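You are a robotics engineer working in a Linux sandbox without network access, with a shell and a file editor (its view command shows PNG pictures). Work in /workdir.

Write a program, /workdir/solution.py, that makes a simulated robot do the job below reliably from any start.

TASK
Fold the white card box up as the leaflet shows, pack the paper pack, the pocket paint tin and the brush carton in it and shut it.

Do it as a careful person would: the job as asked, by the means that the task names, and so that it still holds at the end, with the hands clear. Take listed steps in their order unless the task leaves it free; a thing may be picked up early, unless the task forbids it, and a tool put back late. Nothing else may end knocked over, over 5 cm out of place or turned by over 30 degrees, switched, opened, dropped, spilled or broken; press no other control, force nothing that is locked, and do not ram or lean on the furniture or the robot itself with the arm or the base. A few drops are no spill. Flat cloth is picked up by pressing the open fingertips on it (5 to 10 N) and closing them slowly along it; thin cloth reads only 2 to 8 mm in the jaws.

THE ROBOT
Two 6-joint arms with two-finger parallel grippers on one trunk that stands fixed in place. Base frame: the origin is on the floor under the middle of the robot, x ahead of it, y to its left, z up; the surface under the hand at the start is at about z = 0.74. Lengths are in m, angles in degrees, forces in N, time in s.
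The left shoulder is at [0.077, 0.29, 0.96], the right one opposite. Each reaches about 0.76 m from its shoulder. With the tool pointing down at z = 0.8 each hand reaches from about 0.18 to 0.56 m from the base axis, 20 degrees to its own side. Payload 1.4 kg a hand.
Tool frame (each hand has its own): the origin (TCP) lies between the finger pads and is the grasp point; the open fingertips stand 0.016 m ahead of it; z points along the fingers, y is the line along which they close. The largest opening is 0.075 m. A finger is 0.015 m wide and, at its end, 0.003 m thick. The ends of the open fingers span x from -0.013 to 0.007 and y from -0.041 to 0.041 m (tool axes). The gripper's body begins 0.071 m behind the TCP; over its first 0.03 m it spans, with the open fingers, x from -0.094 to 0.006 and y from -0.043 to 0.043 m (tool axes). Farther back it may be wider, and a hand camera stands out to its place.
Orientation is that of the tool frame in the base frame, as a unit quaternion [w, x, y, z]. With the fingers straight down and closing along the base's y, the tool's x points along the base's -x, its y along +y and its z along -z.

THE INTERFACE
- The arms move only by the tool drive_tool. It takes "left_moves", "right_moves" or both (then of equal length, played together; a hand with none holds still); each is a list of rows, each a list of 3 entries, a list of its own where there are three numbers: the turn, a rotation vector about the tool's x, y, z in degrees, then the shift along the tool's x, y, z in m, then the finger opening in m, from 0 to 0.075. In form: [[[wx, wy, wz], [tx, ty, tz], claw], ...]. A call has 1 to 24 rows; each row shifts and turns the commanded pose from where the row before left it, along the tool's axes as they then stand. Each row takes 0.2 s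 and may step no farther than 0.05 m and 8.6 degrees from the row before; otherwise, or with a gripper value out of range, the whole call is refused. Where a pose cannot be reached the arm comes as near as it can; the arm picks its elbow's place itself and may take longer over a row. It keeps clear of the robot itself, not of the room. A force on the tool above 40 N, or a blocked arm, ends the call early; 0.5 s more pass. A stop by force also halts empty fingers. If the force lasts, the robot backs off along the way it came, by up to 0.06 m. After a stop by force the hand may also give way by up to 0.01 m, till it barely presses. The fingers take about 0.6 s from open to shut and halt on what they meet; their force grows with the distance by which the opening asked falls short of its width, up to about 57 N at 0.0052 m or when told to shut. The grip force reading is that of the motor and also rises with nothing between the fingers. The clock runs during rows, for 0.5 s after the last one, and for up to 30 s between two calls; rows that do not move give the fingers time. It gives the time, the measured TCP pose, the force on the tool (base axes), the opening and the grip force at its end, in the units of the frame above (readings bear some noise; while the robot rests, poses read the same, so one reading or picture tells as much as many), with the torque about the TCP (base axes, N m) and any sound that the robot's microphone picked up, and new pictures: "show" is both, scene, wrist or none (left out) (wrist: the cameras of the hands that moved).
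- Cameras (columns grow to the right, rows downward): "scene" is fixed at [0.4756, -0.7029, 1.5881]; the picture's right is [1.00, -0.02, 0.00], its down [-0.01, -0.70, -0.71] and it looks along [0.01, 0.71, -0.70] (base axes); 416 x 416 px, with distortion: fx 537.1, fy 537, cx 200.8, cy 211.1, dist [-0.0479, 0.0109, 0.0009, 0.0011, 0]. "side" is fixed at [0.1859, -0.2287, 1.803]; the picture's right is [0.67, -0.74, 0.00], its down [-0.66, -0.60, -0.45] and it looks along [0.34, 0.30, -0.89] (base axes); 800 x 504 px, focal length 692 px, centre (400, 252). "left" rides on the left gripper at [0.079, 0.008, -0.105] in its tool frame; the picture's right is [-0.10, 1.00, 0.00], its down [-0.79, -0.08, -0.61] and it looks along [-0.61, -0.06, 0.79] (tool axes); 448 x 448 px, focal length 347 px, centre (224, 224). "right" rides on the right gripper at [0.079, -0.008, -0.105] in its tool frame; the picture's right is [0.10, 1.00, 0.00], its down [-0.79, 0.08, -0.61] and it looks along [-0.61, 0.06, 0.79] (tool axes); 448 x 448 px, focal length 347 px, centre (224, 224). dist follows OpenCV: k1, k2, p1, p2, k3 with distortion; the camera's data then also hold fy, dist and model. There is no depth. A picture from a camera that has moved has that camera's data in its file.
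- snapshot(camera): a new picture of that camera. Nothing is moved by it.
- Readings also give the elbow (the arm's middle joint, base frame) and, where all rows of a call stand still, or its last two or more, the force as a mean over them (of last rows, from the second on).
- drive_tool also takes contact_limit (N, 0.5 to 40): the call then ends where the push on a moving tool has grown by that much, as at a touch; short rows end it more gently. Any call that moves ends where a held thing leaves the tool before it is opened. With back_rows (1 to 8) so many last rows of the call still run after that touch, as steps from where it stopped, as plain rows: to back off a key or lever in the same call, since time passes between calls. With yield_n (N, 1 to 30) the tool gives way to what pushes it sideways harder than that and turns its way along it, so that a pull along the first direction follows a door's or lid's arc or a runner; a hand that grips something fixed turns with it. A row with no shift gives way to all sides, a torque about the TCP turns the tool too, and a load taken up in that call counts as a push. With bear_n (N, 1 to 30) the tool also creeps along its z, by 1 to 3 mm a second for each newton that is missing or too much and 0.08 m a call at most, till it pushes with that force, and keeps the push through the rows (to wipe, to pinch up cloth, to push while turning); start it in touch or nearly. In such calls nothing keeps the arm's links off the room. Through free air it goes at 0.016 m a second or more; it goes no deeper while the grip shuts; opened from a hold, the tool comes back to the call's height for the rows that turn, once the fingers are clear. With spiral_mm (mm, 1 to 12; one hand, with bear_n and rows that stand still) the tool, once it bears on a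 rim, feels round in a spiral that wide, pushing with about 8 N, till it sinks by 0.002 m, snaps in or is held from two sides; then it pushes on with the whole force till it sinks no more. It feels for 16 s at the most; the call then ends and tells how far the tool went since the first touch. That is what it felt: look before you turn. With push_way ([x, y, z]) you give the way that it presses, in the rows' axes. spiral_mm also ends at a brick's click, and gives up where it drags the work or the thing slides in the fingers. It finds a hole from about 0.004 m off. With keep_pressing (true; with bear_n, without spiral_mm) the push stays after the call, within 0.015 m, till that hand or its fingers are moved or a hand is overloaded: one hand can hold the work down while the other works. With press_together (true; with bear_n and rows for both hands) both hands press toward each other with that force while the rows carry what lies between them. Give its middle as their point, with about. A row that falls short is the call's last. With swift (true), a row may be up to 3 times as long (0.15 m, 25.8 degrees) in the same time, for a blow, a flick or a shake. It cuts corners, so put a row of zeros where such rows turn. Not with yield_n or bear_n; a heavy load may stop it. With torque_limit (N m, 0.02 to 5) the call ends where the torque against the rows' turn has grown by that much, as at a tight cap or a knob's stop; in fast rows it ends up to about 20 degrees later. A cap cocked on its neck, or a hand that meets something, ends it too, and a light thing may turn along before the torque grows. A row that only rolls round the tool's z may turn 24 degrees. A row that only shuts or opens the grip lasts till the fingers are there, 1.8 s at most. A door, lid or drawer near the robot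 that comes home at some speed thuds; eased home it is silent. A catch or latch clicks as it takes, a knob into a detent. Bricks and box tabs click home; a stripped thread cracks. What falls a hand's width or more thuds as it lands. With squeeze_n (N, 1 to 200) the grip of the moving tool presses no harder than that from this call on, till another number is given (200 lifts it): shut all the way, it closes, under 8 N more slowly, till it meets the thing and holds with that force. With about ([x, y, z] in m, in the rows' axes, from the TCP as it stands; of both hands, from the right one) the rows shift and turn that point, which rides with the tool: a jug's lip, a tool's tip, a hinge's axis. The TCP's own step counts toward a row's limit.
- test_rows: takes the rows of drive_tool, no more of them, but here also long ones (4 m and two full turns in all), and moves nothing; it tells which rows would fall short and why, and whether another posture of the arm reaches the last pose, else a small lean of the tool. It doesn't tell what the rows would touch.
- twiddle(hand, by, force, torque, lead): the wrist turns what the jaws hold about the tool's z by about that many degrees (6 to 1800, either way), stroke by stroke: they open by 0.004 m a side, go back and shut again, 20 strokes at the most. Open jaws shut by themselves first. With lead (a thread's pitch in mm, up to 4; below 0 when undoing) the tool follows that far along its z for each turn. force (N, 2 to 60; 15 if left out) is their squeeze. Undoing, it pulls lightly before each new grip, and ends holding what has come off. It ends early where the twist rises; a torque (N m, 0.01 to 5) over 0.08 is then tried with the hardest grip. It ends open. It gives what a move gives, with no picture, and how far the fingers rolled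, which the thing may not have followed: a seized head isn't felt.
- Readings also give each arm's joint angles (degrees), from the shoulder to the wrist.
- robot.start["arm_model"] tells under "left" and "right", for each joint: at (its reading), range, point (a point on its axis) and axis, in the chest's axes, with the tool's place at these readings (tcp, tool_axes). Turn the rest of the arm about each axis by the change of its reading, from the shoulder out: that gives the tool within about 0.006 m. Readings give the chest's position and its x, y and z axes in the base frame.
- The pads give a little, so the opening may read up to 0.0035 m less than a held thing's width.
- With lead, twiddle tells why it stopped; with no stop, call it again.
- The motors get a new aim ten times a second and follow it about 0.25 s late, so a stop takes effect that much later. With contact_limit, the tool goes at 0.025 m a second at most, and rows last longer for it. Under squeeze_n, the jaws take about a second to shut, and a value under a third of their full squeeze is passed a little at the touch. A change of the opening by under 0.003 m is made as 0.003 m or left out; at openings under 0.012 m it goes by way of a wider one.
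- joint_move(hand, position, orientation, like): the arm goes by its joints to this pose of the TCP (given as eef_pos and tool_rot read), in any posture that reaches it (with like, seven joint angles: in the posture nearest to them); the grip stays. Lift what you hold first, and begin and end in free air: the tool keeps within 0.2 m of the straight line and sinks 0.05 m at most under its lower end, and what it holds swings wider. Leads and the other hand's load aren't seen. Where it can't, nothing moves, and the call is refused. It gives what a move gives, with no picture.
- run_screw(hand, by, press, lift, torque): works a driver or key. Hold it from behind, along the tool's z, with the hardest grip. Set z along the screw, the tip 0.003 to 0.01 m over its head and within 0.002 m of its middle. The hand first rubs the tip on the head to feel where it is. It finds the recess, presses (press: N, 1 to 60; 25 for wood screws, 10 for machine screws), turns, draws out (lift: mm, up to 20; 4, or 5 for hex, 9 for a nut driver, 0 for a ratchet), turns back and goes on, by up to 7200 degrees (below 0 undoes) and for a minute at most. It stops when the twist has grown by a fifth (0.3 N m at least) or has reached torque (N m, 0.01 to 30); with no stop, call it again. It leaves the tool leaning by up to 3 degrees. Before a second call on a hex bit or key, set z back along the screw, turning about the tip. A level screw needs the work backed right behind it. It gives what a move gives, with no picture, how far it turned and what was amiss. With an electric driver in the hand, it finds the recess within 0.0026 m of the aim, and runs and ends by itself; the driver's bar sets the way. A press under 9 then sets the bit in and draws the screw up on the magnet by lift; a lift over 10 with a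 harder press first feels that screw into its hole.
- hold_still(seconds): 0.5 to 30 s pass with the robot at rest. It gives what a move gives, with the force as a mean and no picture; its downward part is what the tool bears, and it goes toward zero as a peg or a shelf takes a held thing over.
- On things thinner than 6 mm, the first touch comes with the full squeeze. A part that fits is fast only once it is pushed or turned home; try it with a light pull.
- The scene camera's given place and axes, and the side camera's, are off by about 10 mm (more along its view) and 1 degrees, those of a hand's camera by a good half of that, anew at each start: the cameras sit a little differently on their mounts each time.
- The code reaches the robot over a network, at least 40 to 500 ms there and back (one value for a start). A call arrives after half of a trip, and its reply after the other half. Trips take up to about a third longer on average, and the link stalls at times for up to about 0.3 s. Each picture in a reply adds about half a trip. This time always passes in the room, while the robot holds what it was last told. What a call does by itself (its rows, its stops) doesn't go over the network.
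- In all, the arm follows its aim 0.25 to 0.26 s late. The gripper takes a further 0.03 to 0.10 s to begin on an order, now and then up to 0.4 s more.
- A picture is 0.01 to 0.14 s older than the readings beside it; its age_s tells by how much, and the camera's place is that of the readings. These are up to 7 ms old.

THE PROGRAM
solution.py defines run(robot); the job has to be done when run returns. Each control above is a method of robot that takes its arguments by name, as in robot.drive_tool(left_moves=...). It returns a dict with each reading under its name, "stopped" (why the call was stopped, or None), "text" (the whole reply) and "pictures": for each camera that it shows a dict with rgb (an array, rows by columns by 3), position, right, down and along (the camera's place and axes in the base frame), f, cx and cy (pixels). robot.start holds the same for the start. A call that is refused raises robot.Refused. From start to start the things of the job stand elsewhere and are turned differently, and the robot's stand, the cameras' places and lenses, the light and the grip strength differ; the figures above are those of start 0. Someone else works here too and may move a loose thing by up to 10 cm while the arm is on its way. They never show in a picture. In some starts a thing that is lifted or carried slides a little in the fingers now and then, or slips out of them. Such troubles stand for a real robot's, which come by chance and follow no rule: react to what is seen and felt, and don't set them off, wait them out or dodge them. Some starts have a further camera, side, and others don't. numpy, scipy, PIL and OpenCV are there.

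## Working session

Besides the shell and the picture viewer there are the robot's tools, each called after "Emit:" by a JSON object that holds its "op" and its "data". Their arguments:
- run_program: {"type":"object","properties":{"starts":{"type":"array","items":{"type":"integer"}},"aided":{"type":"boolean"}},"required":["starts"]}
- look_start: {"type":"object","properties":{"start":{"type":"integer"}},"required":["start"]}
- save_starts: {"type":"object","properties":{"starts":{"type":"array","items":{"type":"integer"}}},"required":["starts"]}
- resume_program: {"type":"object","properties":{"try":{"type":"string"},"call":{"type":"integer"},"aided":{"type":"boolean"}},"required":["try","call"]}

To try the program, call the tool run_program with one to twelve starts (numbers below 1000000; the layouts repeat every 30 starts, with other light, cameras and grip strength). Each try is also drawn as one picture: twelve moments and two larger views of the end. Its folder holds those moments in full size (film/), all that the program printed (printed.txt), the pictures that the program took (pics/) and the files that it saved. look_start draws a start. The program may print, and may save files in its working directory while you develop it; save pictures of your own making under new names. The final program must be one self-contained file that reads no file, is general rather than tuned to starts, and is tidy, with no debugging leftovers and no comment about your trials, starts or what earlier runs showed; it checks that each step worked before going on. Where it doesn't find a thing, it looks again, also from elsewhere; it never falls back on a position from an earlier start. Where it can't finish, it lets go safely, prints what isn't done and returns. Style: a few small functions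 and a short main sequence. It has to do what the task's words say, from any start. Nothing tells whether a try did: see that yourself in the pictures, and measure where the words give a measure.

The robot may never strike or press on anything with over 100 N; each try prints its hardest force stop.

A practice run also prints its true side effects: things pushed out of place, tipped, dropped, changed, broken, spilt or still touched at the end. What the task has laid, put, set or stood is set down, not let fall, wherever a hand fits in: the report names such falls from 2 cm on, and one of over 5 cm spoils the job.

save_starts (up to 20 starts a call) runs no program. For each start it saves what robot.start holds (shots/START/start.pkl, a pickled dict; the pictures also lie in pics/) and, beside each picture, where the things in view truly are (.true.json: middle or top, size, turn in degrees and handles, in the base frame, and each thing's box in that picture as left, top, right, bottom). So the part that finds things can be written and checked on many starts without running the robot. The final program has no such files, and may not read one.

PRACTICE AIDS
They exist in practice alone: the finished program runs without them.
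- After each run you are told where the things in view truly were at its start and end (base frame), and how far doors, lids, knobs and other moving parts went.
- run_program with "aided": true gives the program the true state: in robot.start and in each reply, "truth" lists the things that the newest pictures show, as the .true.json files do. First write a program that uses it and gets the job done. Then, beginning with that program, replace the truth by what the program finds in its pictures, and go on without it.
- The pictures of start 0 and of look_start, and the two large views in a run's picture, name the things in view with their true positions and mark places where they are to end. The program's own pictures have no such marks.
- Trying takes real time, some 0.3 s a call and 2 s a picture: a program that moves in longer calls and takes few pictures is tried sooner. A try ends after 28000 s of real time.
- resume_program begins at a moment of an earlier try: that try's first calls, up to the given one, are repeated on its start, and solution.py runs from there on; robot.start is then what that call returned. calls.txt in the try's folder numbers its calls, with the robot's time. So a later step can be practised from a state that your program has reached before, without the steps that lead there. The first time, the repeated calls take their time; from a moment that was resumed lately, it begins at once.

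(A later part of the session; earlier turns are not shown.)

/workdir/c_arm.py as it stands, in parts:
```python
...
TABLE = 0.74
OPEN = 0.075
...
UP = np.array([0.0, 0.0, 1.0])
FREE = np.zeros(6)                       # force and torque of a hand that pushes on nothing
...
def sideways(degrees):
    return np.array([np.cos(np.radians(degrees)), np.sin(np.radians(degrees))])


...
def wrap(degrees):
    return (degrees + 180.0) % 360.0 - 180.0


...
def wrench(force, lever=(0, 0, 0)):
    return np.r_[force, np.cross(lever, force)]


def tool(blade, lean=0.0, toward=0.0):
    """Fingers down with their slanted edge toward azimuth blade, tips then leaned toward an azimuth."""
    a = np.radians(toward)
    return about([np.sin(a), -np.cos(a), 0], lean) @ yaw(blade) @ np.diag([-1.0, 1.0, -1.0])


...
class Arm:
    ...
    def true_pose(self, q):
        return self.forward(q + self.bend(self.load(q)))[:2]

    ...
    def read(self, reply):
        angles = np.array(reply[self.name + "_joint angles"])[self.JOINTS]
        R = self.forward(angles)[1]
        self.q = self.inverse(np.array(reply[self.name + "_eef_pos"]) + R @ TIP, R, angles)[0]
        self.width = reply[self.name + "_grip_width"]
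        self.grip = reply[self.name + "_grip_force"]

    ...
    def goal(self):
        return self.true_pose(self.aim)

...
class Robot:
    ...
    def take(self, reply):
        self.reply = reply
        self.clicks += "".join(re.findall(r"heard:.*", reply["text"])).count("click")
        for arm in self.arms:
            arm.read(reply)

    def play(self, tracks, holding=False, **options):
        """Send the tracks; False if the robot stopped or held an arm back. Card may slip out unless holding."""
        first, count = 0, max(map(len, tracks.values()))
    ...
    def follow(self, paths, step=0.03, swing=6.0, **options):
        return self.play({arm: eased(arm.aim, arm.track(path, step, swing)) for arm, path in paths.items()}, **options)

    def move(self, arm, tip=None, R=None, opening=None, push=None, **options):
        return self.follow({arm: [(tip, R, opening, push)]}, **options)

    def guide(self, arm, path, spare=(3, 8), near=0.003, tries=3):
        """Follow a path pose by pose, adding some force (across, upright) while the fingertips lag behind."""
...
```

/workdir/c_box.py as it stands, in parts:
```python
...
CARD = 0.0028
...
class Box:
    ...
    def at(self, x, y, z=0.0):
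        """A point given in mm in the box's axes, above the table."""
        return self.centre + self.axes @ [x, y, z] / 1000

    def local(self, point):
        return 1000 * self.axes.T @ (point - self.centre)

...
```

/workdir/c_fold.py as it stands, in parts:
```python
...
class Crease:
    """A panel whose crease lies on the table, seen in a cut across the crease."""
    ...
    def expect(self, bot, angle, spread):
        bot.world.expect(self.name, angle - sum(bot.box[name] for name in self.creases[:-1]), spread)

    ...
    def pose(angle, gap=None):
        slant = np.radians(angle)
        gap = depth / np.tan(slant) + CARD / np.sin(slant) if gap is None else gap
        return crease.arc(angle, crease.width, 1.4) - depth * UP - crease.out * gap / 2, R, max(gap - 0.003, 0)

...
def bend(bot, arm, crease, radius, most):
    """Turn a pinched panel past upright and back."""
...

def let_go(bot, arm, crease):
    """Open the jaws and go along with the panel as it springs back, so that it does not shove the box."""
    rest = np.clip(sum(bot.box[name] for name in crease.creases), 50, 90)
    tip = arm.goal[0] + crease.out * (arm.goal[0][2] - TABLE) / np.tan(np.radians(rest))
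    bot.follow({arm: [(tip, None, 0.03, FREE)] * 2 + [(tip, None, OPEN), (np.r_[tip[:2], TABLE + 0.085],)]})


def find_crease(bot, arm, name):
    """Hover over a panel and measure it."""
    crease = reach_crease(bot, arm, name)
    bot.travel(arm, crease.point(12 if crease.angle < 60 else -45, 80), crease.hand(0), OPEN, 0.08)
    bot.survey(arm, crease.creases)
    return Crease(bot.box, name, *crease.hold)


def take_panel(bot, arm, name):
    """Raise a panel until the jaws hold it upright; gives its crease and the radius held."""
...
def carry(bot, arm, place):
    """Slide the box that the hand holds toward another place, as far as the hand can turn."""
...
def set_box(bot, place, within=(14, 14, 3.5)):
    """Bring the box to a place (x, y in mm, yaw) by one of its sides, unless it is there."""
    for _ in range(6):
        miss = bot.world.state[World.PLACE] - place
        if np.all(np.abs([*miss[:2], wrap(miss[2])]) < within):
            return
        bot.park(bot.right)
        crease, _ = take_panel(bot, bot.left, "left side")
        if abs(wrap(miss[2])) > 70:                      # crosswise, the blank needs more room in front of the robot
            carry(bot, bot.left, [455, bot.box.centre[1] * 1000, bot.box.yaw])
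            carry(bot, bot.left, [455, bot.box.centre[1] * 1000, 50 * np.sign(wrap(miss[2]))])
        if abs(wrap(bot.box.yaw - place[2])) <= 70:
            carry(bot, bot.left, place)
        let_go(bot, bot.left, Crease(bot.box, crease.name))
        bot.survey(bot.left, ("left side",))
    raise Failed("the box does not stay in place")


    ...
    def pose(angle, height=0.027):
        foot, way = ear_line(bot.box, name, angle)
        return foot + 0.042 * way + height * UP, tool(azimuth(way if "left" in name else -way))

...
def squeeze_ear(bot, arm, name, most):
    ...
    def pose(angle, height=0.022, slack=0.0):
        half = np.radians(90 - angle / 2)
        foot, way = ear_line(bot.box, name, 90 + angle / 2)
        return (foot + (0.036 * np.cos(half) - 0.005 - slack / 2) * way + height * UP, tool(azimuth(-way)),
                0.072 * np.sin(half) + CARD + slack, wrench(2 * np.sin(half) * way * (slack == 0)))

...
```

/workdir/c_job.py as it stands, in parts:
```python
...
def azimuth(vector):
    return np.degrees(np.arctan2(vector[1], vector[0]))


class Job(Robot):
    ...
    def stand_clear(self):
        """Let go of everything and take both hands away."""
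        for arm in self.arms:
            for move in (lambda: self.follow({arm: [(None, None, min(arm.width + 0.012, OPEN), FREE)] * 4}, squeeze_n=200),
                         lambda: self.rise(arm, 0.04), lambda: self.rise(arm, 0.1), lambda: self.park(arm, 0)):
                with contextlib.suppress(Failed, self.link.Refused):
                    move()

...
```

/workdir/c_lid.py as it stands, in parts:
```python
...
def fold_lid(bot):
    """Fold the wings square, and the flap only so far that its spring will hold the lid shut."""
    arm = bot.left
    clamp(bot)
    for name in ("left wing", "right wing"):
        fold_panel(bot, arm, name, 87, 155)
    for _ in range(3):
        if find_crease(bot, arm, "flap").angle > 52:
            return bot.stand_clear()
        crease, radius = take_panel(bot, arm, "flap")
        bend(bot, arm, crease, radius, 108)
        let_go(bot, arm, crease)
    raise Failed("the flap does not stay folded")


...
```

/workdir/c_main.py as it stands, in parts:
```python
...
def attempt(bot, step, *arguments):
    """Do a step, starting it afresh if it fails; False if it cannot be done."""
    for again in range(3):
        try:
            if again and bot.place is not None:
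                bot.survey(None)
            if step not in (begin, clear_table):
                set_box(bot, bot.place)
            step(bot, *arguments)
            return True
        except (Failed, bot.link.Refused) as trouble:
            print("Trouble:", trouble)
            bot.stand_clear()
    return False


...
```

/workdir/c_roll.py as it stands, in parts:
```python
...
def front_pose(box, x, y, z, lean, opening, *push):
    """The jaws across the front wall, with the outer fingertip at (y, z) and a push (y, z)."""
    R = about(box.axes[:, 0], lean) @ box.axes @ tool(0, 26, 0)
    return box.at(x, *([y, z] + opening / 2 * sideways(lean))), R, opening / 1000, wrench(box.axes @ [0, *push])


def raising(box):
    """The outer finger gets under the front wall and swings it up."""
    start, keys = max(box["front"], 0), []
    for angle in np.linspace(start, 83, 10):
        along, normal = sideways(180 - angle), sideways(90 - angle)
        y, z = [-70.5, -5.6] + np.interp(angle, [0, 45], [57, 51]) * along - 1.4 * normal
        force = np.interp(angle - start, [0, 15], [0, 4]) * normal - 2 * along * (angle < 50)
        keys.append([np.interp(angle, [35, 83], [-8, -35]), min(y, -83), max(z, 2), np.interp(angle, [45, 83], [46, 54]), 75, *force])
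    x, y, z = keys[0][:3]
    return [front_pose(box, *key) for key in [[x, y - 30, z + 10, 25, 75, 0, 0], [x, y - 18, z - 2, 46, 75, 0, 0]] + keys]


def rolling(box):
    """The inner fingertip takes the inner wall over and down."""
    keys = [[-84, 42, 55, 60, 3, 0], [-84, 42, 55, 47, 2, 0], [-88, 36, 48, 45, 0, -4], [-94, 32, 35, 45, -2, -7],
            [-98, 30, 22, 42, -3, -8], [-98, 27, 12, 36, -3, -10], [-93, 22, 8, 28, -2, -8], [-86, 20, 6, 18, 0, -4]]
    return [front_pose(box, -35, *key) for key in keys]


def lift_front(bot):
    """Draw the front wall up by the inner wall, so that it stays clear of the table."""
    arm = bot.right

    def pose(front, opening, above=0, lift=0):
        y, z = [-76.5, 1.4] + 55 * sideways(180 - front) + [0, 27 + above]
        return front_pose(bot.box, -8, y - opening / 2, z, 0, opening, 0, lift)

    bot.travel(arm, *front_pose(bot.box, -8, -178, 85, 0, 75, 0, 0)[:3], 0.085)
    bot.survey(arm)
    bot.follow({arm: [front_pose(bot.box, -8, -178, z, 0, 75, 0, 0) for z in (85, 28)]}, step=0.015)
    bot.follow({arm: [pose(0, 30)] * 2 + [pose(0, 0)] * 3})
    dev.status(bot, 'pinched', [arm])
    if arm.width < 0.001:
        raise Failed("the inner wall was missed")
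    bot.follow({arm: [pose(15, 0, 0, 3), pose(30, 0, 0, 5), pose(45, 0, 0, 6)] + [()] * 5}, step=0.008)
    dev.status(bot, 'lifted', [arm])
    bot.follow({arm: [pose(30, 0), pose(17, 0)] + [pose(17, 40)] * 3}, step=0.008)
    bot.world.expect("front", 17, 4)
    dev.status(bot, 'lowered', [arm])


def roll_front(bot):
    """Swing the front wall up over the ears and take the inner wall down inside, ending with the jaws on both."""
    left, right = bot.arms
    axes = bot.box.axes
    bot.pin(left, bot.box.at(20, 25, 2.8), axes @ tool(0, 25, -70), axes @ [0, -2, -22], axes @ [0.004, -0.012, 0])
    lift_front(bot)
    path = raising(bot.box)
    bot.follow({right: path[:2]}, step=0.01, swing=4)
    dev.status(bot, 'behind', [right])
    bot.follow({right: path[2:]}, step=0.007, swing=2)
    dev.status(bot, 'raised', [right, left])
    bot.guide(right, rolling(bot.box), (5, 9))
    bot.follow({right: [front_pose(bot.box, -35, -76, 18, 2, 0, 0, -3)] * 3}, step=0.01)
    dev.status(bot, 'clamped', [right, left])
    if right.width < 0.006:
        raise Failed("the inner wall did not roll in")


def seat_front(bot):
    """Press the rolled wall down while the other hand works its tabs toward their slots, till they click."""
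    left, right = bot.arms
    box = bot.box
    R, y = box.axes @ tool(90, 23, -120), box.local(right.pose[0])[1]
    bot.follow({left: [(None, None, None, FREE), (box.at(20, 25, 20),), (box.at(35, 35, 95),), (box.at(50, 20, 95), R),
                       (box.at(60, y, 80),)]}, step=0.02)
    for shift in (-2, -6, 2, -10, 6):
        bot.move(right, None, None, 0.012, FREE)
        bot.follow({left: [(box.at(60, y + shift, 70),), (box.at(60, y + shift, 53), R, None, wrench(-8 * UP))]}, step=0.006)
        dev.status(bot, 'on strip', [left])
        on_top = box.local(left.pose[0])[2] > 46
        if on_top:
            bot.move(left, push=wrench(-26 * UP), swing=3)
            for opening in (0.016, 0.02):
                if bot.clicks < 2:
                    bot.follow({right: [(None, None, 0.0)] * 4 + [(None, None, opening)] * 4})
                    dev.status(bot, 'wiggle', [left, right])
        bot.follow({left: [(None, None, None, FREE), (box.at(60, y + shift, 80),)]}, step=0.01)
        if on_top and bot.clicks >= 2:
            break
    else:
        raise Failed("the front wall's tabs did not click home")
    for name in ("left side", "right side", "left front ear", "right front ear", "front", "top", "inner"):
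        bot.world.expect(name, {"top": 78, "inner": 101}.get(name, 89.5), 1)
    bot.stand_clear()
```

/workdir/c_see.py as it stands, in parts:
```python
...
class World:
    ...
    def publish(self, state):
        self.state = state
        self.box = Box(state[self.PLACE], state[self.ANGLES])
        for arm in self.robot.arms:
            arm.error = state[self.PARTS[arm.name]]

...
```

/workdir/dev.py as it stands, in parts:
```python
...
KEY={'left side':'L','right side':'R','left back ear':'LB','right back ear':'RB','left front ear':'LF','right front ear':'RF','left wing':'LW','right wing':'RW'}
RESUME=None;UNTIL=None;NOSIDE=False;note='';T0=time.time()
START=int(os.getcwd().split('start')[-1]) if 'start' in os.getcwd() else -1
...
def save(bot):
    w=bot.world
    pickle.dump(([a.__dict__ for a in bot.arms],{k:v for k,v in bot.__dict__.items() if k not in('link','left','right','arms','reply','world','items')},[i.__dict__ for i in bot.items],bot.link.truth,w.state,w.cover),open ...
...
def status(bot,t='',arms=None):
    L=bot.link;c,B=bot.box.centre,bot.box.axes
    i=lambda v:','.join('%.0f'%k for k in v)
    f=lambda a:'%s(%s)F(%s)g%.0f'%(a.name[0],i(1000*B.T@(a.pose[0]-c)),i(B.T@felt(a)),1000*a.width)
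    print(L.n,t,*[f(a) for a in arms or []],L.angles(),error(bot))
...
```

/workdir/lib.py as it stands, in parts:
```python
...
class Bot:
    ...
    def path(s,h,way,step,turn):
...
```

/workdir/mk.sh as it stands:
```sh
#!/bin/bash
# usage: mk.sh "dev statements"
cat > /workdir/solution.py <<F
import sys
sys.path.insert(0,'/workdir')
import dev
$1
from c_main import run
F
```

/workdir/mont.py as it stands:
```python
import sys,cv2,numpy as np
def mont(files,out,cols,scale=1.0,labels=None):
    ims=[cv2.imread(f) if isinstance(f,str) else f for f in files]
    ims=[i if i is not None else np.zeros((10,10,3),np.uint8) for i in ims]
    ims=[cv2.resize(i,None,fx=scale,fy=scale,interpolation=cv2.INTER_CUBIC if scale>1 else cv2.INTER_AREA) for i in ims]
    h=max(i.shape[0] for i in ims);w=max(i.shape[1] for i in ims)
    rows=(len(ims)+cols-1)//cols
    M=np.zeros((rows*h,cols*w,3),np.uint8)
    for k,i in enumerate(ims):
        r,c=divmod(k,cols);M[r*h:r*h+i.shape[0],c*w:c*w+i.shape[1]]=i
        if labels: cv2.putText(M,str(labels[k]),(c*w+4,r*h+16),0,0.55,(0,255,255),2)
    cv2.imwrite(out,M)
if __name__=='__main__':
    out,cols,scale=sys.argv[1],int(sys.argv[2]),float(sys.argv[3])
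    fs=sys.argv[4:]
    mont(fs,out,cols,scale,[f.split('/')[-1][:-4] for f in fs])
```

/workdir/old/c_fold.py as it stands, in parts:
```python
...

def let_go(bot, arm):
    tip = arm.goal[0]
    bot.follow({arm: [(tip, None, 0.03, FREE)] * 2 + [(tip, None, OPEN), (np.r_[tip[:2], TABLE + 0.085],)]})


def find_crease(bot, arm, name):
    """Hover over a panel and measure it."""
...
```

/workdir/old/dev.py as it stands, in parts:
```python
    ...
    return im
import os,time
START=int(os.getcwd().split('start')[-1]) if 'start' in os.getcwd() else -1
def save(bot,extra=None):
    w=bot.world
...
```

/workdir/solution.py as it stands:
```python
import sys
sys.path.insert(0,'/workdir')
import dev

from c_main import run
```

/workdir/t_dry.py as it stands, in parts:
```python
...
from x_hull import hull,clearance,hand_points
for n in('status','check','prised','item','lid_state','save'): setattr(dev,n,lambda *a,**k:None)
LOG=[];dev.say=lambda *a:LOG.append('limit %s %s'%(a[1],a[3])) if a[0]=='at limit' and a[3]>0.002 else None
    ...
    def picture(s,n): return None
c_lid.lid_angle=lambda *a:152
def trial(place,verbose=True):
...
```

View /workdir/v/a.png

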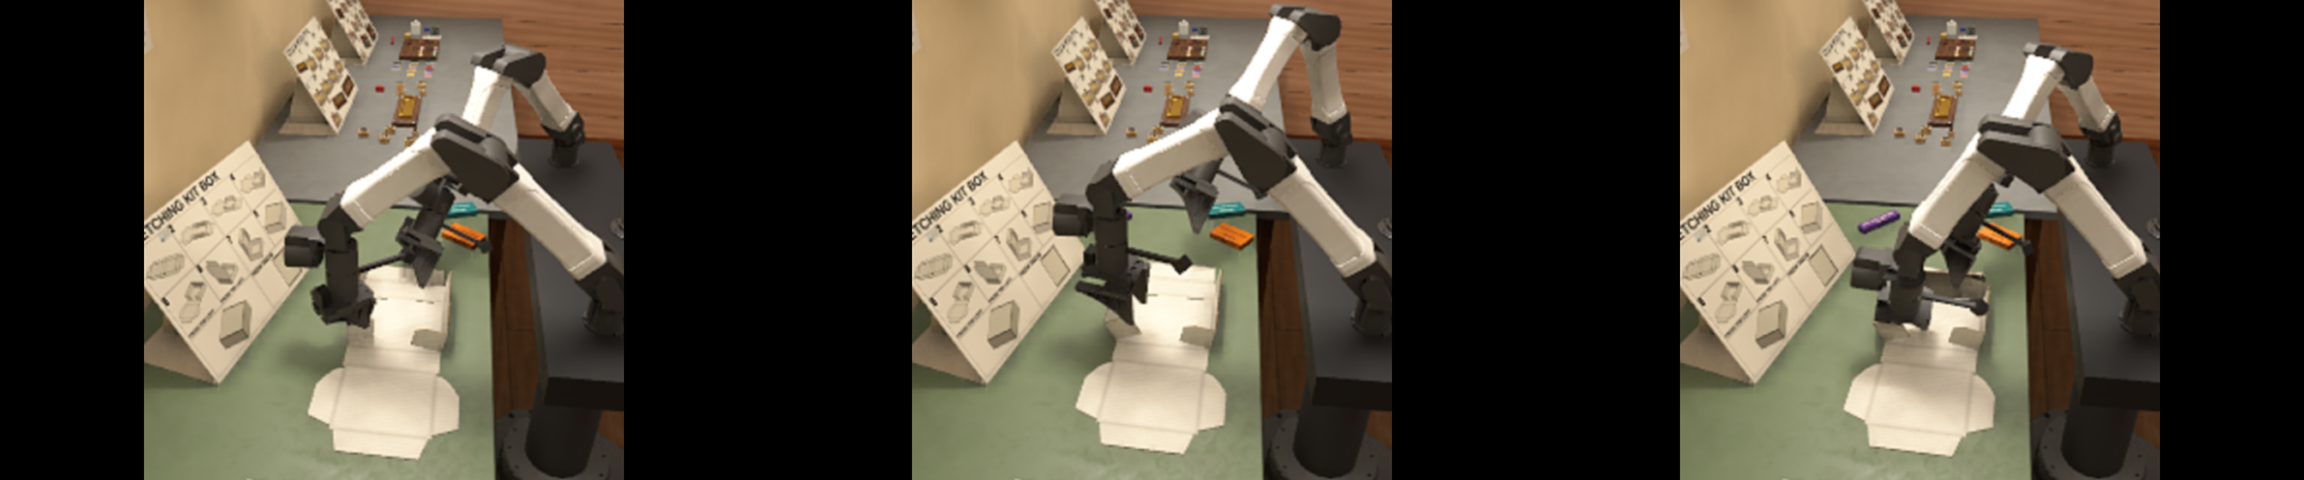

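```bash
cd /workdir && for r in 074 075 076; do echo == $r; cat runs/${r}_start*/log.txt runs/${r}_start*/printed.txt 2>/dev/null | cut -c1-150 | grep -A32 -m1 -E "pinched r|lifted" | head -34; done | head -90
```

```text
== 074
== 075
== 076
275 pinched r(-9,-133,28)F(0,0,-0)g2 top=9 inner=80 | 14 -1 0 t0
276 lifted r(-8,-117,66)F(-0,-0,7)g2 front=42 top=5 inner=43 | 14 -1 -1 t0
277 lowered r(-9,-131,41)F(1,1,-5)g40 front=19 inner=65 | 14 -1 -1 t0
saved at 277
278 behind r(-7,-121,33)F(0,2,1)g75  | 14 -1 -1 t0
280 raised r(-26,-65,73)F(-1,7,0)g75 l(16,26,2)F(-0,-2,-22)g0 front=73 | 14 -1 -1 t0
saved at 281
284 miss 0 -4 r(-29,-67,71)F(-3,0,2)g60 front=81 | 14 -1 -1 t0
287 miss -1 1 r(-38,-70,60)F(-1,-1,2)g47  | 14 -1 -1 t0
290 miss 2 5 r(-40,-75,48)F(2,4,-7)g44 front=71 top=10 inner=94 | 13 -1 -1 t0
293 miss -3 1 r(-38,-73,44)F(4,2,-13)g45 LF=96 front=80 RF=100 | 13 -1 -1 t0
296 miss -6 -6 r(-38,-73,43)F(6,-0,-17)g42 L=84 LF=101 front=84 inner=96 R=85 RF=105 | 13 -1 -1 t0
299 miss 1 14 r(-37,-81,16)F(4,-3,-14)g37 L=90 LF=90 front=90 top=25 inner=134 R=90 RF=90 | 13 -1 -1 t0
302 miss 1 12 r(-34,-80,12)F(1,-7,-0)g28 top=35 inner=130 | 14 -3 0 t0
305 miss 2 -6 r(-31,-79,27)F(1,-1,-3)g16 top=32 | 14 -7 2 t0
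307 clamped r(-34,-79,25)F(1,1,-7)g10 l(15,24,2)F(-0,-1,-20)g0 top=48 inner=127 | 14 -7 2 t0
  STOP 311 stopped in row 6 (right hand): the held thing left the tool; the commanded pose is now the measured one
312 on strip l(55,-78,53)F(1,-1,-9)g0 top=56 inner=121 | 16 -11 0 t0
  ! 314 heard: click, click
314 wiggle l(53,-75,45)F(-0,-0,-25)g0 r(-32,-79,22)F(0,1,-3)g16 top=82 inner=99 | 16 -11 -1 t0
315 wiggle l(41,-51,4)F(-2,0,-16)g0 r(-33,-77,22)F(0,1,-2)g20  | 17 -9 -1 t0
saved at 317
320 see LW 1/1 at 385 179 -0 
  prise 64/68 gf15 lean 27 g57/44 gf10 [45.9] guess 20
329 see LW 19/19 at 385 179 -0 
  prise 63/68 gf16 lean 24 g54/39 gf7 [63.8] guess 35
338 see LW 29/29 at 385 179 0 
341 pinched 16 gf8 l(-79,210,28)F(-0,-0,-1)g4 back=-3 LW=84 | 18 -3 -1 t1
343 bent 130 l(-60,211,24)F(-3,0,-4)g2 LW=128 | 18 -3 -1 t1
348 see LW 72/73 at 385 177 -0 
352 crushed 25 gf0 l(-49,218,8)F(0,-1,-25)g23 LW=151 | 17 -1 -1 t0
358 see LW 87/87 at 385 177 -0 
362 see RW 1/0 at 385 177 -0 
```

```bash
cd /workdir && python3 - <<'E'
s=open('c_fold.py').read()
a=s.index('def let_go');b=s.index('def find_crease')
s=s[:a]+'''def let_go(bot, arm):
    tip = arm.goal[0]
    bot.follow({arm: [(tip, None, 0.03, FREE)] * 2 + [(tip, None, OPEN), (np.r_[tip[:2], TABLE + 0.085],)]})


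'''+s[b:]
s=s.replace("let_go(bot, arm, crease)\n","let_go(bot, arm)\n").replace("let_go(bot, bot.left, Crease(bot.box, crease.name))","let_go(bot, bot.left)").replace('crease, _ = take_panel(bot, bot.left','take_panel(bot, bot.left')
s=s.replace('''        if abs(wrap(bot.box.yaw - place[2])) <= 70:
            carry(bot, bot.left, place)''','''        if abs(wrap(bot.box.yaw - place[2])) <= 70:      # the side shoves the box when it springs back
            carry(bot, bot.left, np.add(place, [0.45 * (bot.box["left side"] - 85), 0, 0]))''')
s=s.replace('''        return (foot + (0.036 * np.cos(half) - 0.005 - slack / 2) * way + height * UP, tool(azimuth(-way)),
                0.072 * np.sin(half) + CARD + slack, wrench(2 * np.sin(half) * way * (slack == 0)))''','''        tip = foot + (0.036 * np.cos(half) - 0.005 - slack / 2) * way + 0.6 * slack * bot.box.axes[:, 0] + height * UP
        return tip, tool(azimuth(-way)), 0.072 * np.sin(half) + CARD + slack, wrench(2 * np.sin(half) * way * (slack == 0))''')
open('c_fold.py','w').write(s)
s=open('c_lid.py').read()
s=s.replace('''        crease, radius = take_panel(bot, arm, "flap")
        bend(bot, arm, crease, radius, 108)
        let_go(bot, arm, crease)''','''        bend(bot, arm, *take_panel(bot, arm, "flap"), 108)
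        let_go(bot, arm)''')
open('c_lid.py','w').write(s)
s=open('c_roll.py').read()
a=s.index('def raising');b=s.index('def lift_front')
s=s[:a]+'''def raising(box):
    """The outer finger gets under the front wall and swings it up."""
    start, keys = max(box["front"], 0), []
    for angle in np.linspace(start, 83, 10):
        along, normal = sideways(180 - angle), sideways(90 - angle)
        y, z = [-70.5, -5.6] + np.interp(angle, [0, 45], [57, 51]) * along - 1.4 * normal
        force = np.interp(angle - start, [0, 15], [0, 4.5]) * normal - 2 * along * (angle < 50)
        keys.append([np.interp(angle, [35, 83], [-8, -35]), y, z, 46, 75, *force])
    x, y, z = keys[0][:3]
    return [front_pose(box, *key) for key in [[x, y - 30, z + 12, 25, 75, 0, 0], [x, y - 22, z - 2, 46, 75, 0, 0]] + keys]


def rolling(box):
    """The outer fingertip keeps the front wall upright, and the inner one takes the inner wall over and down."""
    keys = [[43, 46, 60, 6, 0], [41, 40, 43, 5, -2], [38, 30, 40, 4, -6], [34, 20, 35, 4, -7], [29, 12, 29, 4, -7],
            [24, 6, 23, 4, -6], [20, 3, 15, 3, -4]]
    return [front_pose(box, -35, -78, *key) for key in keys]


'''+s[b:]
s=s.replace('''[pose(30, 0), pose(17, 0)] + [pose(17, 40)] * 3''','''[pose(32, 0), pose(22, 0)] + [pose(22, 40)] * 3''').replace('expect("front", 17, 4)','expect("front", 21, 4)')
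s=s.replace('''    bot.follow({right: path[:2]}, step=0.01, swing=4)
''','''    bot.guide(right, path[:2], (2, 4))
''').replace("bot.guide(right, rolling(bot.box), (5, 9))","bot.guide(right, rolling(bot.box), (2, 9))").replace("front_pose(bot.box, -35, -76, 18, 2, 0, 0, -3)","front_pose(bot.box, -35, -73, 18, 2, 0, 0, -3)")
a=s.index('def seat_front')
s=s[:a]+'''def seat_front(bot):
    """Press the rolled wall down while the other hand works its tabs toward their slots, till they click."""
    left, right = bot.arms
    box = bot.box
    R = box.axes @ tool(90, 42, -95)
    bot.follow({left: [(None, None, None, FREE), (box.at(20, 25, 20),), (box.at(35, 35, 95),), (box.at(48, 0, 105), R)]}, step=0.02)
    y = box.local(right.pose[0])[1] - 12
    dev.status(bot, 'free', bot.arms); dev.save(bot)
    bot.follow({left: [(box.at(48, y, 85),)]}, step=0.02)
    bot.move(right, None, None, 0.013, FREE)
    bot.follow({left: [(box.at(48, y, 70),), (box.at(48, y, 53), R, None, wrench(-8 * UP))]}, step=0.006)
    dev.status(bot, 'on strip', bot.arms)
    for f in (16, 24, 30):
        bot.move(left, push=wrench(-f * UP), swing=3)
        dev.status(bot, 'press %d' % f, bot.arms); dev.roll_state(bot)
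    for opening in (0.0095, 0.0, 0.0105, 0.016, 0.0, 0.02):
        if bot.clicks < 2:
            bot.follow({right: [(None, None, opening)] * 4})
            dev.status(bot, 'wiggle gf%.0f' % right.grip, [left, right]); dev.roll_state(bot)
    bot.follow({left: [(None, None, None, FREE), (box.at(48, y, 85),)]}, step=0.01)
    for name in ("left side", "right side", "left front ear", "right front ear", "front", "top", "inner"):
        bot.world.expect(name, {"top": 82, "inner": 97}.get(name, 89.5), 1)
    bot.stand_clear()
'''
open('c_roll.py','w').write(s)
s=open('dev.py').read()
s+='''def roll_state(bot):
    L=bot.link
    if 'white card box' in L.truth: print('     ',*['%s%s %.1f'%(k,'' if L.seen[k]>=L.n else '?',L.truth[k]['now']) for k in('front','top','inner') if k in L.truth])
JOINTS=[]
def joints(bot):
    with open('joints.pkl','ab') as f: pickle.dump((bot.link.n,[(a.aim,getattr(a,'sent',a.aim),a.q,a.heading,a.push,a.width,a.grip,bot.reply[a.name+'_ft_force']) for a in bot.arms]),f)
'''
open('dev.py','w').write(s)
s=open('c_arm.py').read()
s=s.replace('''            arm.read(reply)

    def play''','''            arm.read(reply)
        dev.joints(self)

    def play''')
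open('c_arm.py','w').write(s)
s=open('t_dry.py').read()
s=s.replace("'lid_state','save')","'lid_state','save','roll_state')")
s=s.replace("c_lid.lid_angle=","import os\nif os.getenv('V'): dev.status=lambda bot,t='',a=None:(bot.gap<0.025 and print(t,'%.0f'%(1000*bot.gap)),setattr(bot,'gap',9))\nc_lid.lid_angle=")
open('t_dry.py','w').write(s)
E
V=1 python3 t_dry.py 400,200,-1; python3 t_dry.py 425,200,-1 386,214,-4 439,186,3
```

```text
turned 15
turned 19
free 12
(400, 200, -1) 2381
(425, 200, -1) 2393 rfE[ gap15 x243 ] lfE[ gap20 x287 ] roll[ gap12 x243 ]
(386, 214, -4) 2395 rfE[ gap15 x192 ] lfE[ gap16 x237 ] roll[ gap12 x198 ] lid[ gap91 x170 ] shut[ gap61 x170 ]
(439, 186, 3) 2385 rfE[ gap15 x273 limit left 0.0023] lfE[ gap19 x310 ] roll[ gap13 x263 ]
```

```bash
cd /workdir && ./mk.sh "dev.RESUME=('092_start1',282);dev.UNTIL='roll'"; ls runs/092_start18/pics | tail -24 | grep png | tr '\n' ' '
```

```text
774_left.png 775_side.png 785_right.png 790_side.png 791_scene.png 793_right.png 795_right.png 797_right.png 803_side.png 804_scene.png 810_side.png 811_scene.png 
```

Emit:
{"op": "resume_program", "data": {"try": "092_start1", "call": 282, "aided": true}}

```text
start 1: the program ran to its end; ended at 710 s after 85 calls; force stops 0; side effects: none; picture: runs/093_start1/film.png
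truly, at the start (base frame, m): white card box middle [0.436, 0.172, 0.741], turned 2.0 degrees; paper pack middle [0.46, -0.147, 0.748], turned -83.0 degrees; white card box inside top [0.436, 0.174, 0.743], turned 2.0 degrees; pocket paint tin middle [0.348, -0.154, 0.749], turned -93.0 degrees; brush carton middle [0.58, -0.144, 0.748], turned 17.0 degrees; white card box left side middle [0.325, 0.169, 0.741], turned to 0.0 degrees (shut 90.0, open 0.0); white card box left back ear middle [0.321, 0.27, 0.741], turned to 0.0 degrees (shut 90.0, open 0.0); white card box back wall middle [0.433, 0.274, 0.741], turned to -0.0 degrees (shut 90.0, open 0.0); white card box left front ear middle [0.328, 0.066, 0.741], turned to -0.0 degrees (shut 90.0, open 0.0); white card box front wall middle [0.439, 0.071, 0.741], turned to -0.0 degrees (shut 90.0, open 0.0); white card box wall top middle [0.44, 0.042, 0.741], turned to -0.0 degrees (shut 90.0, open 0.0); white card box left lid wing middle [0.329, 0.37, 0.741], turned to 0.0 degrees (shut 90.0, open 0.0); white card box inner wall middle [0.441, 0.014, 0.741], turned to -0.0 degrees (shut 90.0, open 0.0); white card box right side middle [0.548, 0.176, 0.741], turned to 0.0 degrees (shut 90.0, open 0.0); white card box lid middle [0.43, 0.37, 0.741], turned to 0.0 degrees (shut 90.0, open 0.0); white card box right back ear middle [0.544, 0.277, 0.741], turned to 0.0 degrees (shut 90.0, open 0.0)
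truly, at the end (base frame, m): white card box middle [0.403, 0.218, 0.742], turned -2.0 degrees; paper pack middle [0.46, -0.147, 0.748], turned -83.0 degrees; white card box inside top [0.403, 0.219, 0.743], turned -2.0 degrees; pocket paint tin middle [0.348, -0.154, 0.749], turned -93.0 degrees; brush carton middle [0.58, -0.144, 0.748], turned 17.0 degrees; white card box left lid wing middle [0.31, 0.423, 0.742], turned to 0.5 degrees (shut 90.0, open 0.0); white card box left back ear middle [0.342, 0.293, 0.772], turned to 90.5 degrees (shut 90.0, open 0.0); white card box lid flap middle [0.414, 0.508, 0.742], turned to 0.0 degrees (shut 90.0, open 0.0); white card box lid middle [0.411, 0.416, 0.742], turned to -0.0 degrees (shut 90.0, open 0.0); white card box left side middle [0.311, 0.221, 0.766], turned to 78.6 degrees (shut 90.0, open 0.0); white card box back wall middle [0.407, 0.319, 0.742], turned to 0.0 degrees (shut 90.0, open 0.0); white page block middle [0.484, 0.666, 0.801], turned 0.0 degrees; white card box right back ear middle [0.469, 0.287, 0.771], turned to 93.2 degrees (shut 90.0, open 0.0); white card box right lid wing middle [0.512, 0.415, 0.742], turned to 0.6 degrees (shut 90.0, open 0.0); blue divider middle [0.49, 0.711, 0.801], turned 0.0 degrees; white card box left front ear middle [0.337, 0.146, 0.772], turned to 87.7 degrees (shut 90.0, open 0.0)
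truly, parts that move: white card box left side turns from 90 (shut) to 0 (open) degrees: 0 at the start, 0 to 137 on the way, 78.6 at the end; white card box left back ear turns from 90 (shut) to 0 (open) degrees: 0 at the start, -5.1 to 159.7 on the way, 90.5 at the end; white card box back wall turns from 90 (shut) to 0 (open) degrees: -0 at the start, -1 to 0.6 on the way, 0 at the end; white card box left front ear turns from 90 (shut) to 0 (open) degrees: -0 at the start, -5.1 to 154 on the way, 87.7 at the end; white card box front wall turns from 90 (shut) to 0 (open) degrees: -0 at the start, -0.4 to 93.4 on the way, 53 at the end; white card box wall top turns from 90 (shut) to 0 (open) degrees: -0 at the start, -0.2 to 17.2 on the way, 4.5 at the end; white card box left lid wing turns from 90 (shut) to 0 (open) degrees: 0 at the start, 0 to 0.5 on the way, 0.5 at the end; white card box inner wall turns from 90 (shut) to 0 (open) degrees: -0 at the start, -0 to 116.9 on the way, 65.1 at the end
```

```bash
cd /workdir; cat runs/093_start1/log.txt | cut -c1-150
```

```text
== roll in the front wall t=552 real=441 saved at 282
291 see at 403 202 -1  | 1 4 1 t0
293 pinched r(-8,-133,28)F(0,0,-0)g2 inner=81 | 1 4 1 t0
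294 lifted r(-6,-113,70)F(0,-0,5)g2 front=50 inner=37 | 1 4 1 t0
295 lowered r(-7,-129,48)F(1,1,-2)g40 front=23 inner=62 | 1 4 1 t0
297 miss 0 2 r(-9,-118,39)F(-0,-1,4)g75  | 1 4 1 t0
299 miss -1 -1 r(-8,-117,39)F(-1,-2,3)g75  | 1 4 1 t0
299 behind r(-8,-117,39)F(-1,-2,3)g75  | 1 4 1 t0
300 raised r(-23,-50,78)F(1,10,-5)g75 l(18,25,3)F(-0,-2,-23)g0 LF=96 front=92 RF=96 | 1 4 1 t0
303 miss -4 -7 r(-30,-53,72)F(-3,2,2)g60 LF=107 RF=107 | 1 4 1 t0
306 miss -5 -2 r(-41,-57,57)F(2,7,-6)g43 LF=103 inner=67 RF=103 | 0 5 -0 t0
309 miss -3 -1 r(-40,-57,49)F(4,6,-11)g41 top=8 inner=80 | 0 5 -0 t0
312 miss -5 -10 r(-41,-57,50)F(6,9,-20)g36  | 0 6 -0 t0
315 miss -7 -18 r(-41,-57,50)F(6,10,-25)g32 inner=89 | 0 6 -0 t0
318 miss -8 -26 r(-40,-59,51)F(6,10,-25)g26 L=81 R=81 | 0 6 -0 t0
321 miss -9 -33 r(-39,-62,53)F(7,9,-24)g19 inner=95 | 1 6 -0 t0
322 clamped r(-33,-68,59)F(5,5,-16)g0 l(18,27,3)F(-0,-2,-22)g0 top=12 inner=87 | 0 6 -0 t0
Trouble: the inner wall did not roll in
333 see at 401 213 -3  | 2 5 1 t0
341 see at 401 213 -3 [0. 0.] | 2 5 1 t0
Trouble: the box is not to be seen
351 see at 401 213 -3  | 2 5 1 t0
359 see at 401 213 -3 [0. 0.] | 2 5 1 t0
Trouble: the box is not to be seen
Not done: roll in the front wall, stop
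```

```bash
cd /workdir && cat > x_tips.py <<'E'
"""usage: x_tips.py run state_run:n first last arm"""
import sys,pickle
from c_main import *
def load(run):
    out=[]
    with open(f'runs/{run}/joints.pkl','rb') as f:
        try:
            while True: out.append(pickle.load(f))
        except EOFError: return out
def setup(run,see):
    class L: start=pickle.load(open('shots/%d/start.pkl'%(int(run.split('start')[1])%30),'rb'))
    bot=Job(L());bot.world.publish(pickle.load(open(f'runs/{run}/see_{see:03d}.pkl','rb'))[1]);return bot
if __name__=='__main__':
    run,see,a,b,k=sys.argv[1],*map(int,sys.argv[2:]);bot=setup(run,see);arm=bot.arms[k]
    i=lambda v:','.join('%.0f'%x for x in v)
    for n,A in load(run):
        if a<=n<=b:
            aim,sent,q,h,push,w,g,F=A[k];p,R=arm.true_pose(q);z=bot.box.axes.T@R[:,2]
            print(n,'tips',i(bot.box.local(p-R[:,1]*w/2)),' ',i(bot.box.local(p+R[:,1]*w/2)),'lean %.0f'%np.degrees(np.arctan2(z[1],-z[2])),'goal',i(bot.box.local(arm.true_pose(aim)[0])),'q-aim',np.round(q-aim,1),'F',i(F),'gf',g)
E
python3 x_tips.py 093_start1 291 292 322 1
```

```text
292 tips -11,-177,27   -11,-102,27 lean -0 goal -8,-141,28 q-aim [ 0.1  0.3 -0.6  0.9 -0.4  0.1] F -1,-0,1 gf 0.0
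293 tips -8,-134,28   -8,-132,28 lean -0 goal -8,-132,28 q-aim [-0.1  0.4 -0.6  0.7  0.1  0. ] F -2,-4,1 gf 50.6
294 tips -6,-114,70   -6,-112,70 lean 0 goal -8,-115,67 q-aim [-0.1  0.3 -1.1  0.5 -0.2  0.3] F -3,-5,-6 gf 51.0
295 tips -7,-149,48   -7,-109,48 lean -1 goal -8,-128,49 q-aim [-0.2  0.7 -1.   1.1  0.1 -0.1] F 3,4,-1 gf 0.1
296 tips -10,-152,22   -10,-84,53 lean 24 goal -8,-118,40 q-aim [ 0.2  0.6 -1.   1.6  0.1  0.1] F 2,3,-1 gf 0.2
297 tips -9,-152,23   -9,-84,54 lean 24 goal -8,-118,40 q-aim [ 0.1  0.4 -0.8  1.2  0.   0.3] F 2,3,-2 gf 0.1
298 tips -6,-142,13   -6,-90,67 lean 46 goal -8,-118,37 q-aim [ 0.  -0.3 -0.8  1.4  0.1  0.1] F -0,2,2 gf 0.0
299 tips -8,-143,12   -8,-91,66 lean 46 goal -8,-118,37 q-aim [-0.  -0.3 -0.5  1.1 -0.2  0.1] F -0,1,2 gf 0.1
300 tips -22,-75,51   -24,-24,106 lean 48 goal -35,-52,72 q-aim [-0.5  0.3 -0.6 -2.   0.8 -0.5] F -0,-7,1 gf 0.1
301 tips -24,-73,52   -25,-32,96 lean 47 goal -35,-57,65 q-aim [-0.1 -0.2 -1.4 -0.   1.3 -0.2] F 2,-5,3 gf 1.8
302 tips -27,-74,51   -28,-33,95 lean 47 goal -35,-57,65 q-aim [-0.1 -0.2 -0.9 -0.4  0.7 -0.2] F 2,-2,2 gf 1.4
303 tips -30,-73,50   -31,-32,94 lean 47 goal -35,-57,65 q-aim [-0.1 -0.2 -0.8 -0.3  0.  -0.2] F 1,-4,2 gf 1.5
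304 tips -41,-73,43   -42,-40,71 lean 41 goal -35,-62,55 q-aim [ 0.5 -0.1 -0.2  0.2 -1.2  0.2] F -1,-6,1 gf 0.4
305 tips -41,-73,43   -42,-40,71 lean 41 goal -35,-62,55 q-aim [ 0.5 -0.1 -0.4  0.6 -1.2  0.2] F -2,-5,3 gf 0.5
306 tips -41,-73,43   -41,-40,71 lean 41 goal -35,-62,55 q-aim [ 0.4 -0.1 -0.5  0.8 -1.2  0.1] F -2,-5,2 gf 0.3
307 tips -41,-74,40   -41,-39,60 lean 30 goal -35,-61,48 q-aim [ 0.3  0.  -0.9  1.5 -1.3  0.4] F -2,-6,6 gf 0.1
308 tips -41,-74,39   -41,-40,60 lean 30 goal -35,-61,48 q-aim [ 0.3  0.1 -0.9  1.5 -1.2  0.3] F -2,-5,8 gf 0.8
309 tips -40,-75,39   -40,-40,59 lean 30 goal -35,-61,48 q-aim [ 0.3  0.1 -0.9  1.5 -1.   0.2] F -2,-4,7 gf 1.0
310 tips -40,-74,45   -40,-41,58 lean 21 goal -35,-62,40 q-aim [ 0.1 -0.9 -1.4  2.5 -1.7 -0.1] F -5,-8,14 gf 0.1
311 tips -40,-74,45   -40,-40,57 lean 21 goal -35,-62,40 q-aim [ 0.2 -0.7 -1.7  2.8 -1.6 -0.1] F -6,-9,15 gf 0.7
312 tips -40,-74,44   -41,-40,56 lean 21 goal -35,-62,40 q-aim [ 0.2 -0.6 -1.6  2.6 -1.7 -0. ] F -5,-8,16 gf 1.2
313 tips -40,-72,47   -41,-41,55 lean 14 goal -35,-64,32 q-aim [ 0.1 -1.6 -1.6  2.7 -2.5  0. ] F -5,-11,22 gf 15.6
314 tips -41,-72,47   -41,-41,54 lean 13 goal -35,-64,32 q-aim [ 0.3 -1.3 -2.2  3.4 -1.9 -0.1] F -6,-11,24 gf 15.3
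315 tips -41,-72,47   -41,-41,54 lean 13 goal -35,-64,32 q-aim [ 0.4 -1.3 -2.   3.2 -1.7 -0.2] F -6,-9,23 gf 14.8
316 tips -40,-71,50   -40,-46,53 lean 8 goal -35,-67,25 q-aim [ 0.1 -2.  -2.5  3.8 -2.3 -0.1] F -6,-12,25 gf 13.1
317 tips -40,-71,50   -40,-46,53 lean 8 goal -35,-67,25 q-aim [ 0.2 -1.9 -2.7  4.  -1.9 -0. ] F -6,-12,25 gf 13.1
318 tips -40,-71,50   -40,-46,53 lean 8 goal -35,-67,25 q-aim [ 0.4 -1.9 -2.6  4.  -1.5 -0.1] F -6,-12,25 gf 12.7
319 tips -39,-71,52   -39,-52,54 lean 5 goal -35,-71,20 q-aim [ 0.5 -2.5 -2.9  4.3 -1.  -0.1] F -6,-10,24 gf 20.5
320 tips -39,-71,52   -39,-52,54 lean 5 goal -35,-71,20 q-aim [ 0.6 -2.4 -3.   4.5 -0.8 -0.1] F -7,-10,24 gf 19.3
321 tips -39,-71,52   -39,-52,54 lean 5 goal -35,-71,20 q-aim [ 0.6 -2.4 -3.   4.5 -0.7 -0.3] F -7,-9,24 gf 17.9
322 tips -33,-68,59   -33,-68,59 lean 3 goal -35,-73,18 q-aim [ 0.4 -3.2 -3.1  5.   0.6 -1.1] F -6,-7,17 gf 36.7
```

```bash
cd /workdir && python3 - <<'E'
s=open('c_roll.py').read()
s=s.replace("[0, 4.5]) * normal","[0, 4]) * normal").replace("[-8, -35]), y, z, 46,","[-8, -35]), min(y, -83), z, 46,")
a=s.index('    keys = [[43, 46');b=s.index('def lift_front')
s=s[:a]+'''    keys = [[-82, 42, 46, 60, 3, 0], [-82, 41, 40, 43, 2, -3], [-83, 38, 30, 42, 0, -6], [-85, 33, 20, 41, -1, -9],
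            [-85, 28, 12, 35, -2, -9], [-83, 23, 6, 27, -1, -7], [-81, 19, 3, 17, 1, -4]]
    return [front_pose(box, -35, *key) for key in keys]


'''+s[b:]
s=s.replace("rolling(bot.box), (2, 9))","rolling(bot.box), (3, 10))").replace("-35, -73, 18, 2, 0, 0, -3","-35, -74, 18, 2, 0, 0, -3")
open('c_roll.py','w').write(s)
s=open('c_main.py').read()
s=s.replace("    for again in range(3):\n        try:","    for again in range(3):\n        if again and dev.ONCE: break\n        try:")
open('c_main.py','w').write(s)
s=open('dev.py').read()
s=s.replace("RESUME=None;","RESUME=None;ONCE=False;")
open('dev.py','w').write(s)
E
./mk.sh "dev.RESUME=('092_start1',282);dev.UNTIL='roll';dev.ONCE=True"
```

```text
(no output)
```

Emit:
{"op": "resume_program", "data": {"try": "092_start1", "call": 282, "aided": true}}

```text
start 1: the program ran to its end; ended at 653 s after 56 calls; force stops 0; side effects: none; picture: runs/094_start1/film.png
truly, at the start (base frame, m): white card box middle [0.436, 0.172, 0.741], turned 2.0 degrees; paper pack middle [0.46, -0.147, 0.748], turned -83.0 degrees; white card box inside top [0.436, 0.174, 0.743], turned 2.0 degrees; pocket paint tin middle [0.348, -0.154, 0.749], turned -93.0 degrees; brush carton middle [0.58, -0.144, 0.748], turned 17.0 degrees; white card box left side middle [0.325, 0.169, 0.741], turned to 0.0 degrees (shut 90.0, open 0.0); white card box left back ear middle [0.321, 0.27, 0.741], turned to 0.0 degrees (shut 90.0, open 0.0); white card box back wall middle [0.433, 0.274, 0.741], turned to -0.0 degrees (shut 90.0, open 0.0); white card box left front ear middle [0.328, 0.066, 0.741], turned to -0.0 degrees (shut 90.0, open 0.0); white card box front wall middle [0.439, 0.071, 0.741], turned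 to -0.0 degrees (shut 90.0, open 0.0); white card box wall top middle [0.44, 0.042, 0.741], turned to -0.0 degrees (shut 90.0, open 0.0); white card box left lid wing middle [0.329, 0.37, 0.741], turned to 0.0 degrees (shut 90.0, open 0.0); white card box inner wall middle [0.441, 0.014, 0.741], turned to -0.0 degrees (shut 90.0, open 0.0); white card box right side middle [0.548, 0.176, 0.741], turned to 0.0 degrees (shut 90.0, open 0.0); white card box lid middle [0.43, 0.37, 0.741], turned to 0.0 degrees (shut 90.0, open 0.0); white card box right back ear middle [0.544, 0.277, 0.741], turned to 0.0 degrees (shut 90.0, open 0.0)
truly, at the end (base frame, m): white card box middle [0.402, 0.206, 0.742], turned 0.0 degrees; paper pack middle [0.46, -0.147, 0.748], turned -83.0 degrees; white card box inside top [0.402, 0.208, 0.743], turned 0.0 degrees; pocket paint tin middle [0.348, -0.154, 0.749], turned -93.0 degrees; brush carton middle [0.58, -0.144, 0.748], turned 17.0 degrees; white card box left lid wing middle [0.301, 0.408, 0.742], turned to 0.5 degrees (shut 90.0, open 0.0); white card box lid flap middle [0.402, 0.497, 0.742], turned to 0.1 degrees (shut 90.0, open 0.0); white card box lid middle [0.402, 0.405, 0.741], turned to -0.0 degrees (shut 90.0, open 0.0); white card box left back ear middle [0.343, 0.279, 0.767], turned to 90.5 degrees (shut 90.0, open 0.0); white card box back wall middle [0.402, 0.308, 0.741], turned to -0.0 degrees (shut 90.0, open 0.0); white card box left side middle [0.315, 0.207, 0.767], turned to 88.9 degrees (shut 90.0, open 0.0); white page block middle [0.484, 0.666, 0.801], turned 0.0 degrees; white card box right back ear middle [0.461, 0.278, 0.767], turned to 94.1 degrees (shut 90.0, open 0.0); white card box right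 lid wing middle [0.503, 0.408, 0.742], turned to 0.6 degrees (shut 90.0, open 0.0); blue divider middle [0.49, 0.711, 0.801], turned 0.0 degrees; white card box left front ear middle [0.344, 0.133, 0.767], turned to 89.6 degrees (shut 90.0, open 0.0)
truly, parts that move: white card box left side turns from 90 (shut) to 0 (open) degrees: 0 at the start, 0 to 88.9 on the way, 88.9 at the end; white card box left back ear turns from 90 (shut) to 0 (open) degrees: 0 at the start, 0 to 90.6 on the way, 90.5 at the end; white card box back wall turns from 90 (shut) to 0 (open) degrees: -0 at the start, -1 to 0.1 on the way, -0 at the end; white card box left front ear turns from 90 (shut) to 0 (open) degrees: -0 at the start, -0 to 98.4 on the way, 89.6 at the end; white card box front wall turns from 90 (shut) to 0 (open) degrees: -0 at the start, -0 to 91.7 on the way, 89.4 at the end; white card box wall top turns from 90 (shut) to 0 (open) degrees: -0 at the start, -0 to 84.5 on the way, 84.5 at the end; white card box left lid wing turns from 90 (shut) to 0 (open) degrees: 0 at the start, 0 to 0.5 on the way, 0.5 at the end; white card box inner wall turns from 90 (shut) to 0 (open) degrees: -0 at the start, -0 to 123.6 on the way, 94.6 at the end
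```

```bash
cd /workdir; cat runs/094_start1/log.txt | cut -c1-150 | tail -n +8
```

```text
298 behind r(-7,-117,40)F(-1,-2,4)g75  | 1 4 1 t0
299 raised r(-24,-57,73)F(-1,4,-0)g75 l(18,25,3)F(-0,-3,-23)g0 front=82 | 1 4 1 t0
302 miss -3 -3 r(-33,-58,67)F(-2,-1,3)g60 front=88 | 1 4 1 t0
305 miss 1 5 r(-39,-66,49)F(1,4,-4)g43 front=82 top=8 inner=88 | 1 4 1 t0
308 miss 1 0 r(-39,-66,48)F(3,4,-11)g43 LF=90 front=85 RF=93 | 1 4 1 t0
311 miss -2 -3 r(-37,-63,43)F(3,1,-14)g41 L=81 LF=98 front=92 inner=93 R=82 RF=100 | 1 4 1 t0
314 miss -0 7 r(-36,-68,24)F(0,-5,-5)g35 L=85 LF=90 top=19 inner=119 R=85 RF=90 | 1 4 1 t0
  STOP 315 stopped in row 5 (right hand): the held thing left the tool; the commanded pose is now the measured one
316 miss 0 0 r(-34,-70,24)F(0,-4,-3)g27 top=29 | 1 3 1 t0
  STOP 317 stopped in row 4 (right hand): the held thing left the tool; the commanded pose is now the measured one
320 miss -1 -5 r(-33,-72,24)F(1,-1,-3)g15 top=43 inner=123 | 1 3 1 t0
321 clamped r(-34,-74,22)F(1,1,-6)g8 l(17,25,3)F(0,-2,-21)g0 L=88 top=55 R=88 | 1 3 1 t0
323 free l(43,0,99)F(1,2,3)g0 r(-34,-75,22)F(1,1,-6)g8 top=58 | 1 3 1 t1
saved at 323
326 on strip l(43,-86,60)F(2,-4,-11)g0 r(-34,-75,21)F(1,1,-3)g12 top=55 inner=120 | 0 2 2 t1
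327 press 16 l(43,-87,57)F(1,-3,-19)g0 r(-34,-75,20)F(0,1,-2)g12 top=70 inner=106 | 0 2 2 t0
      front 89.6 top 69.6 inner 106.0
  ! 328 heard: click, click
328 press 24 l(40,-87,52)F(0,-3,-26)g0 r(-35,-75,19)F(0,1,-2)g13 top=82 inner=98 | 0 2 1 t0
      front 89.5 top 81.9 inner 97.6
329 press 30 l(39,-86,48)F(-0,-2,-32)g0 r(-35,-75,19)F(0,1,-2)g13 top=84 | 0 2 1 t0
      front 89.5 top 84.5 inner 96.0
== stop t=653 real=104 saved at 338
The box is folded, packed and shut.
```

```bash
cd /workdir && python3 mont.py v/a.png 3 0.9 runs/092_start18/pics/{785_right,791_scene,797_right}.png
```

```text
(no output)
```

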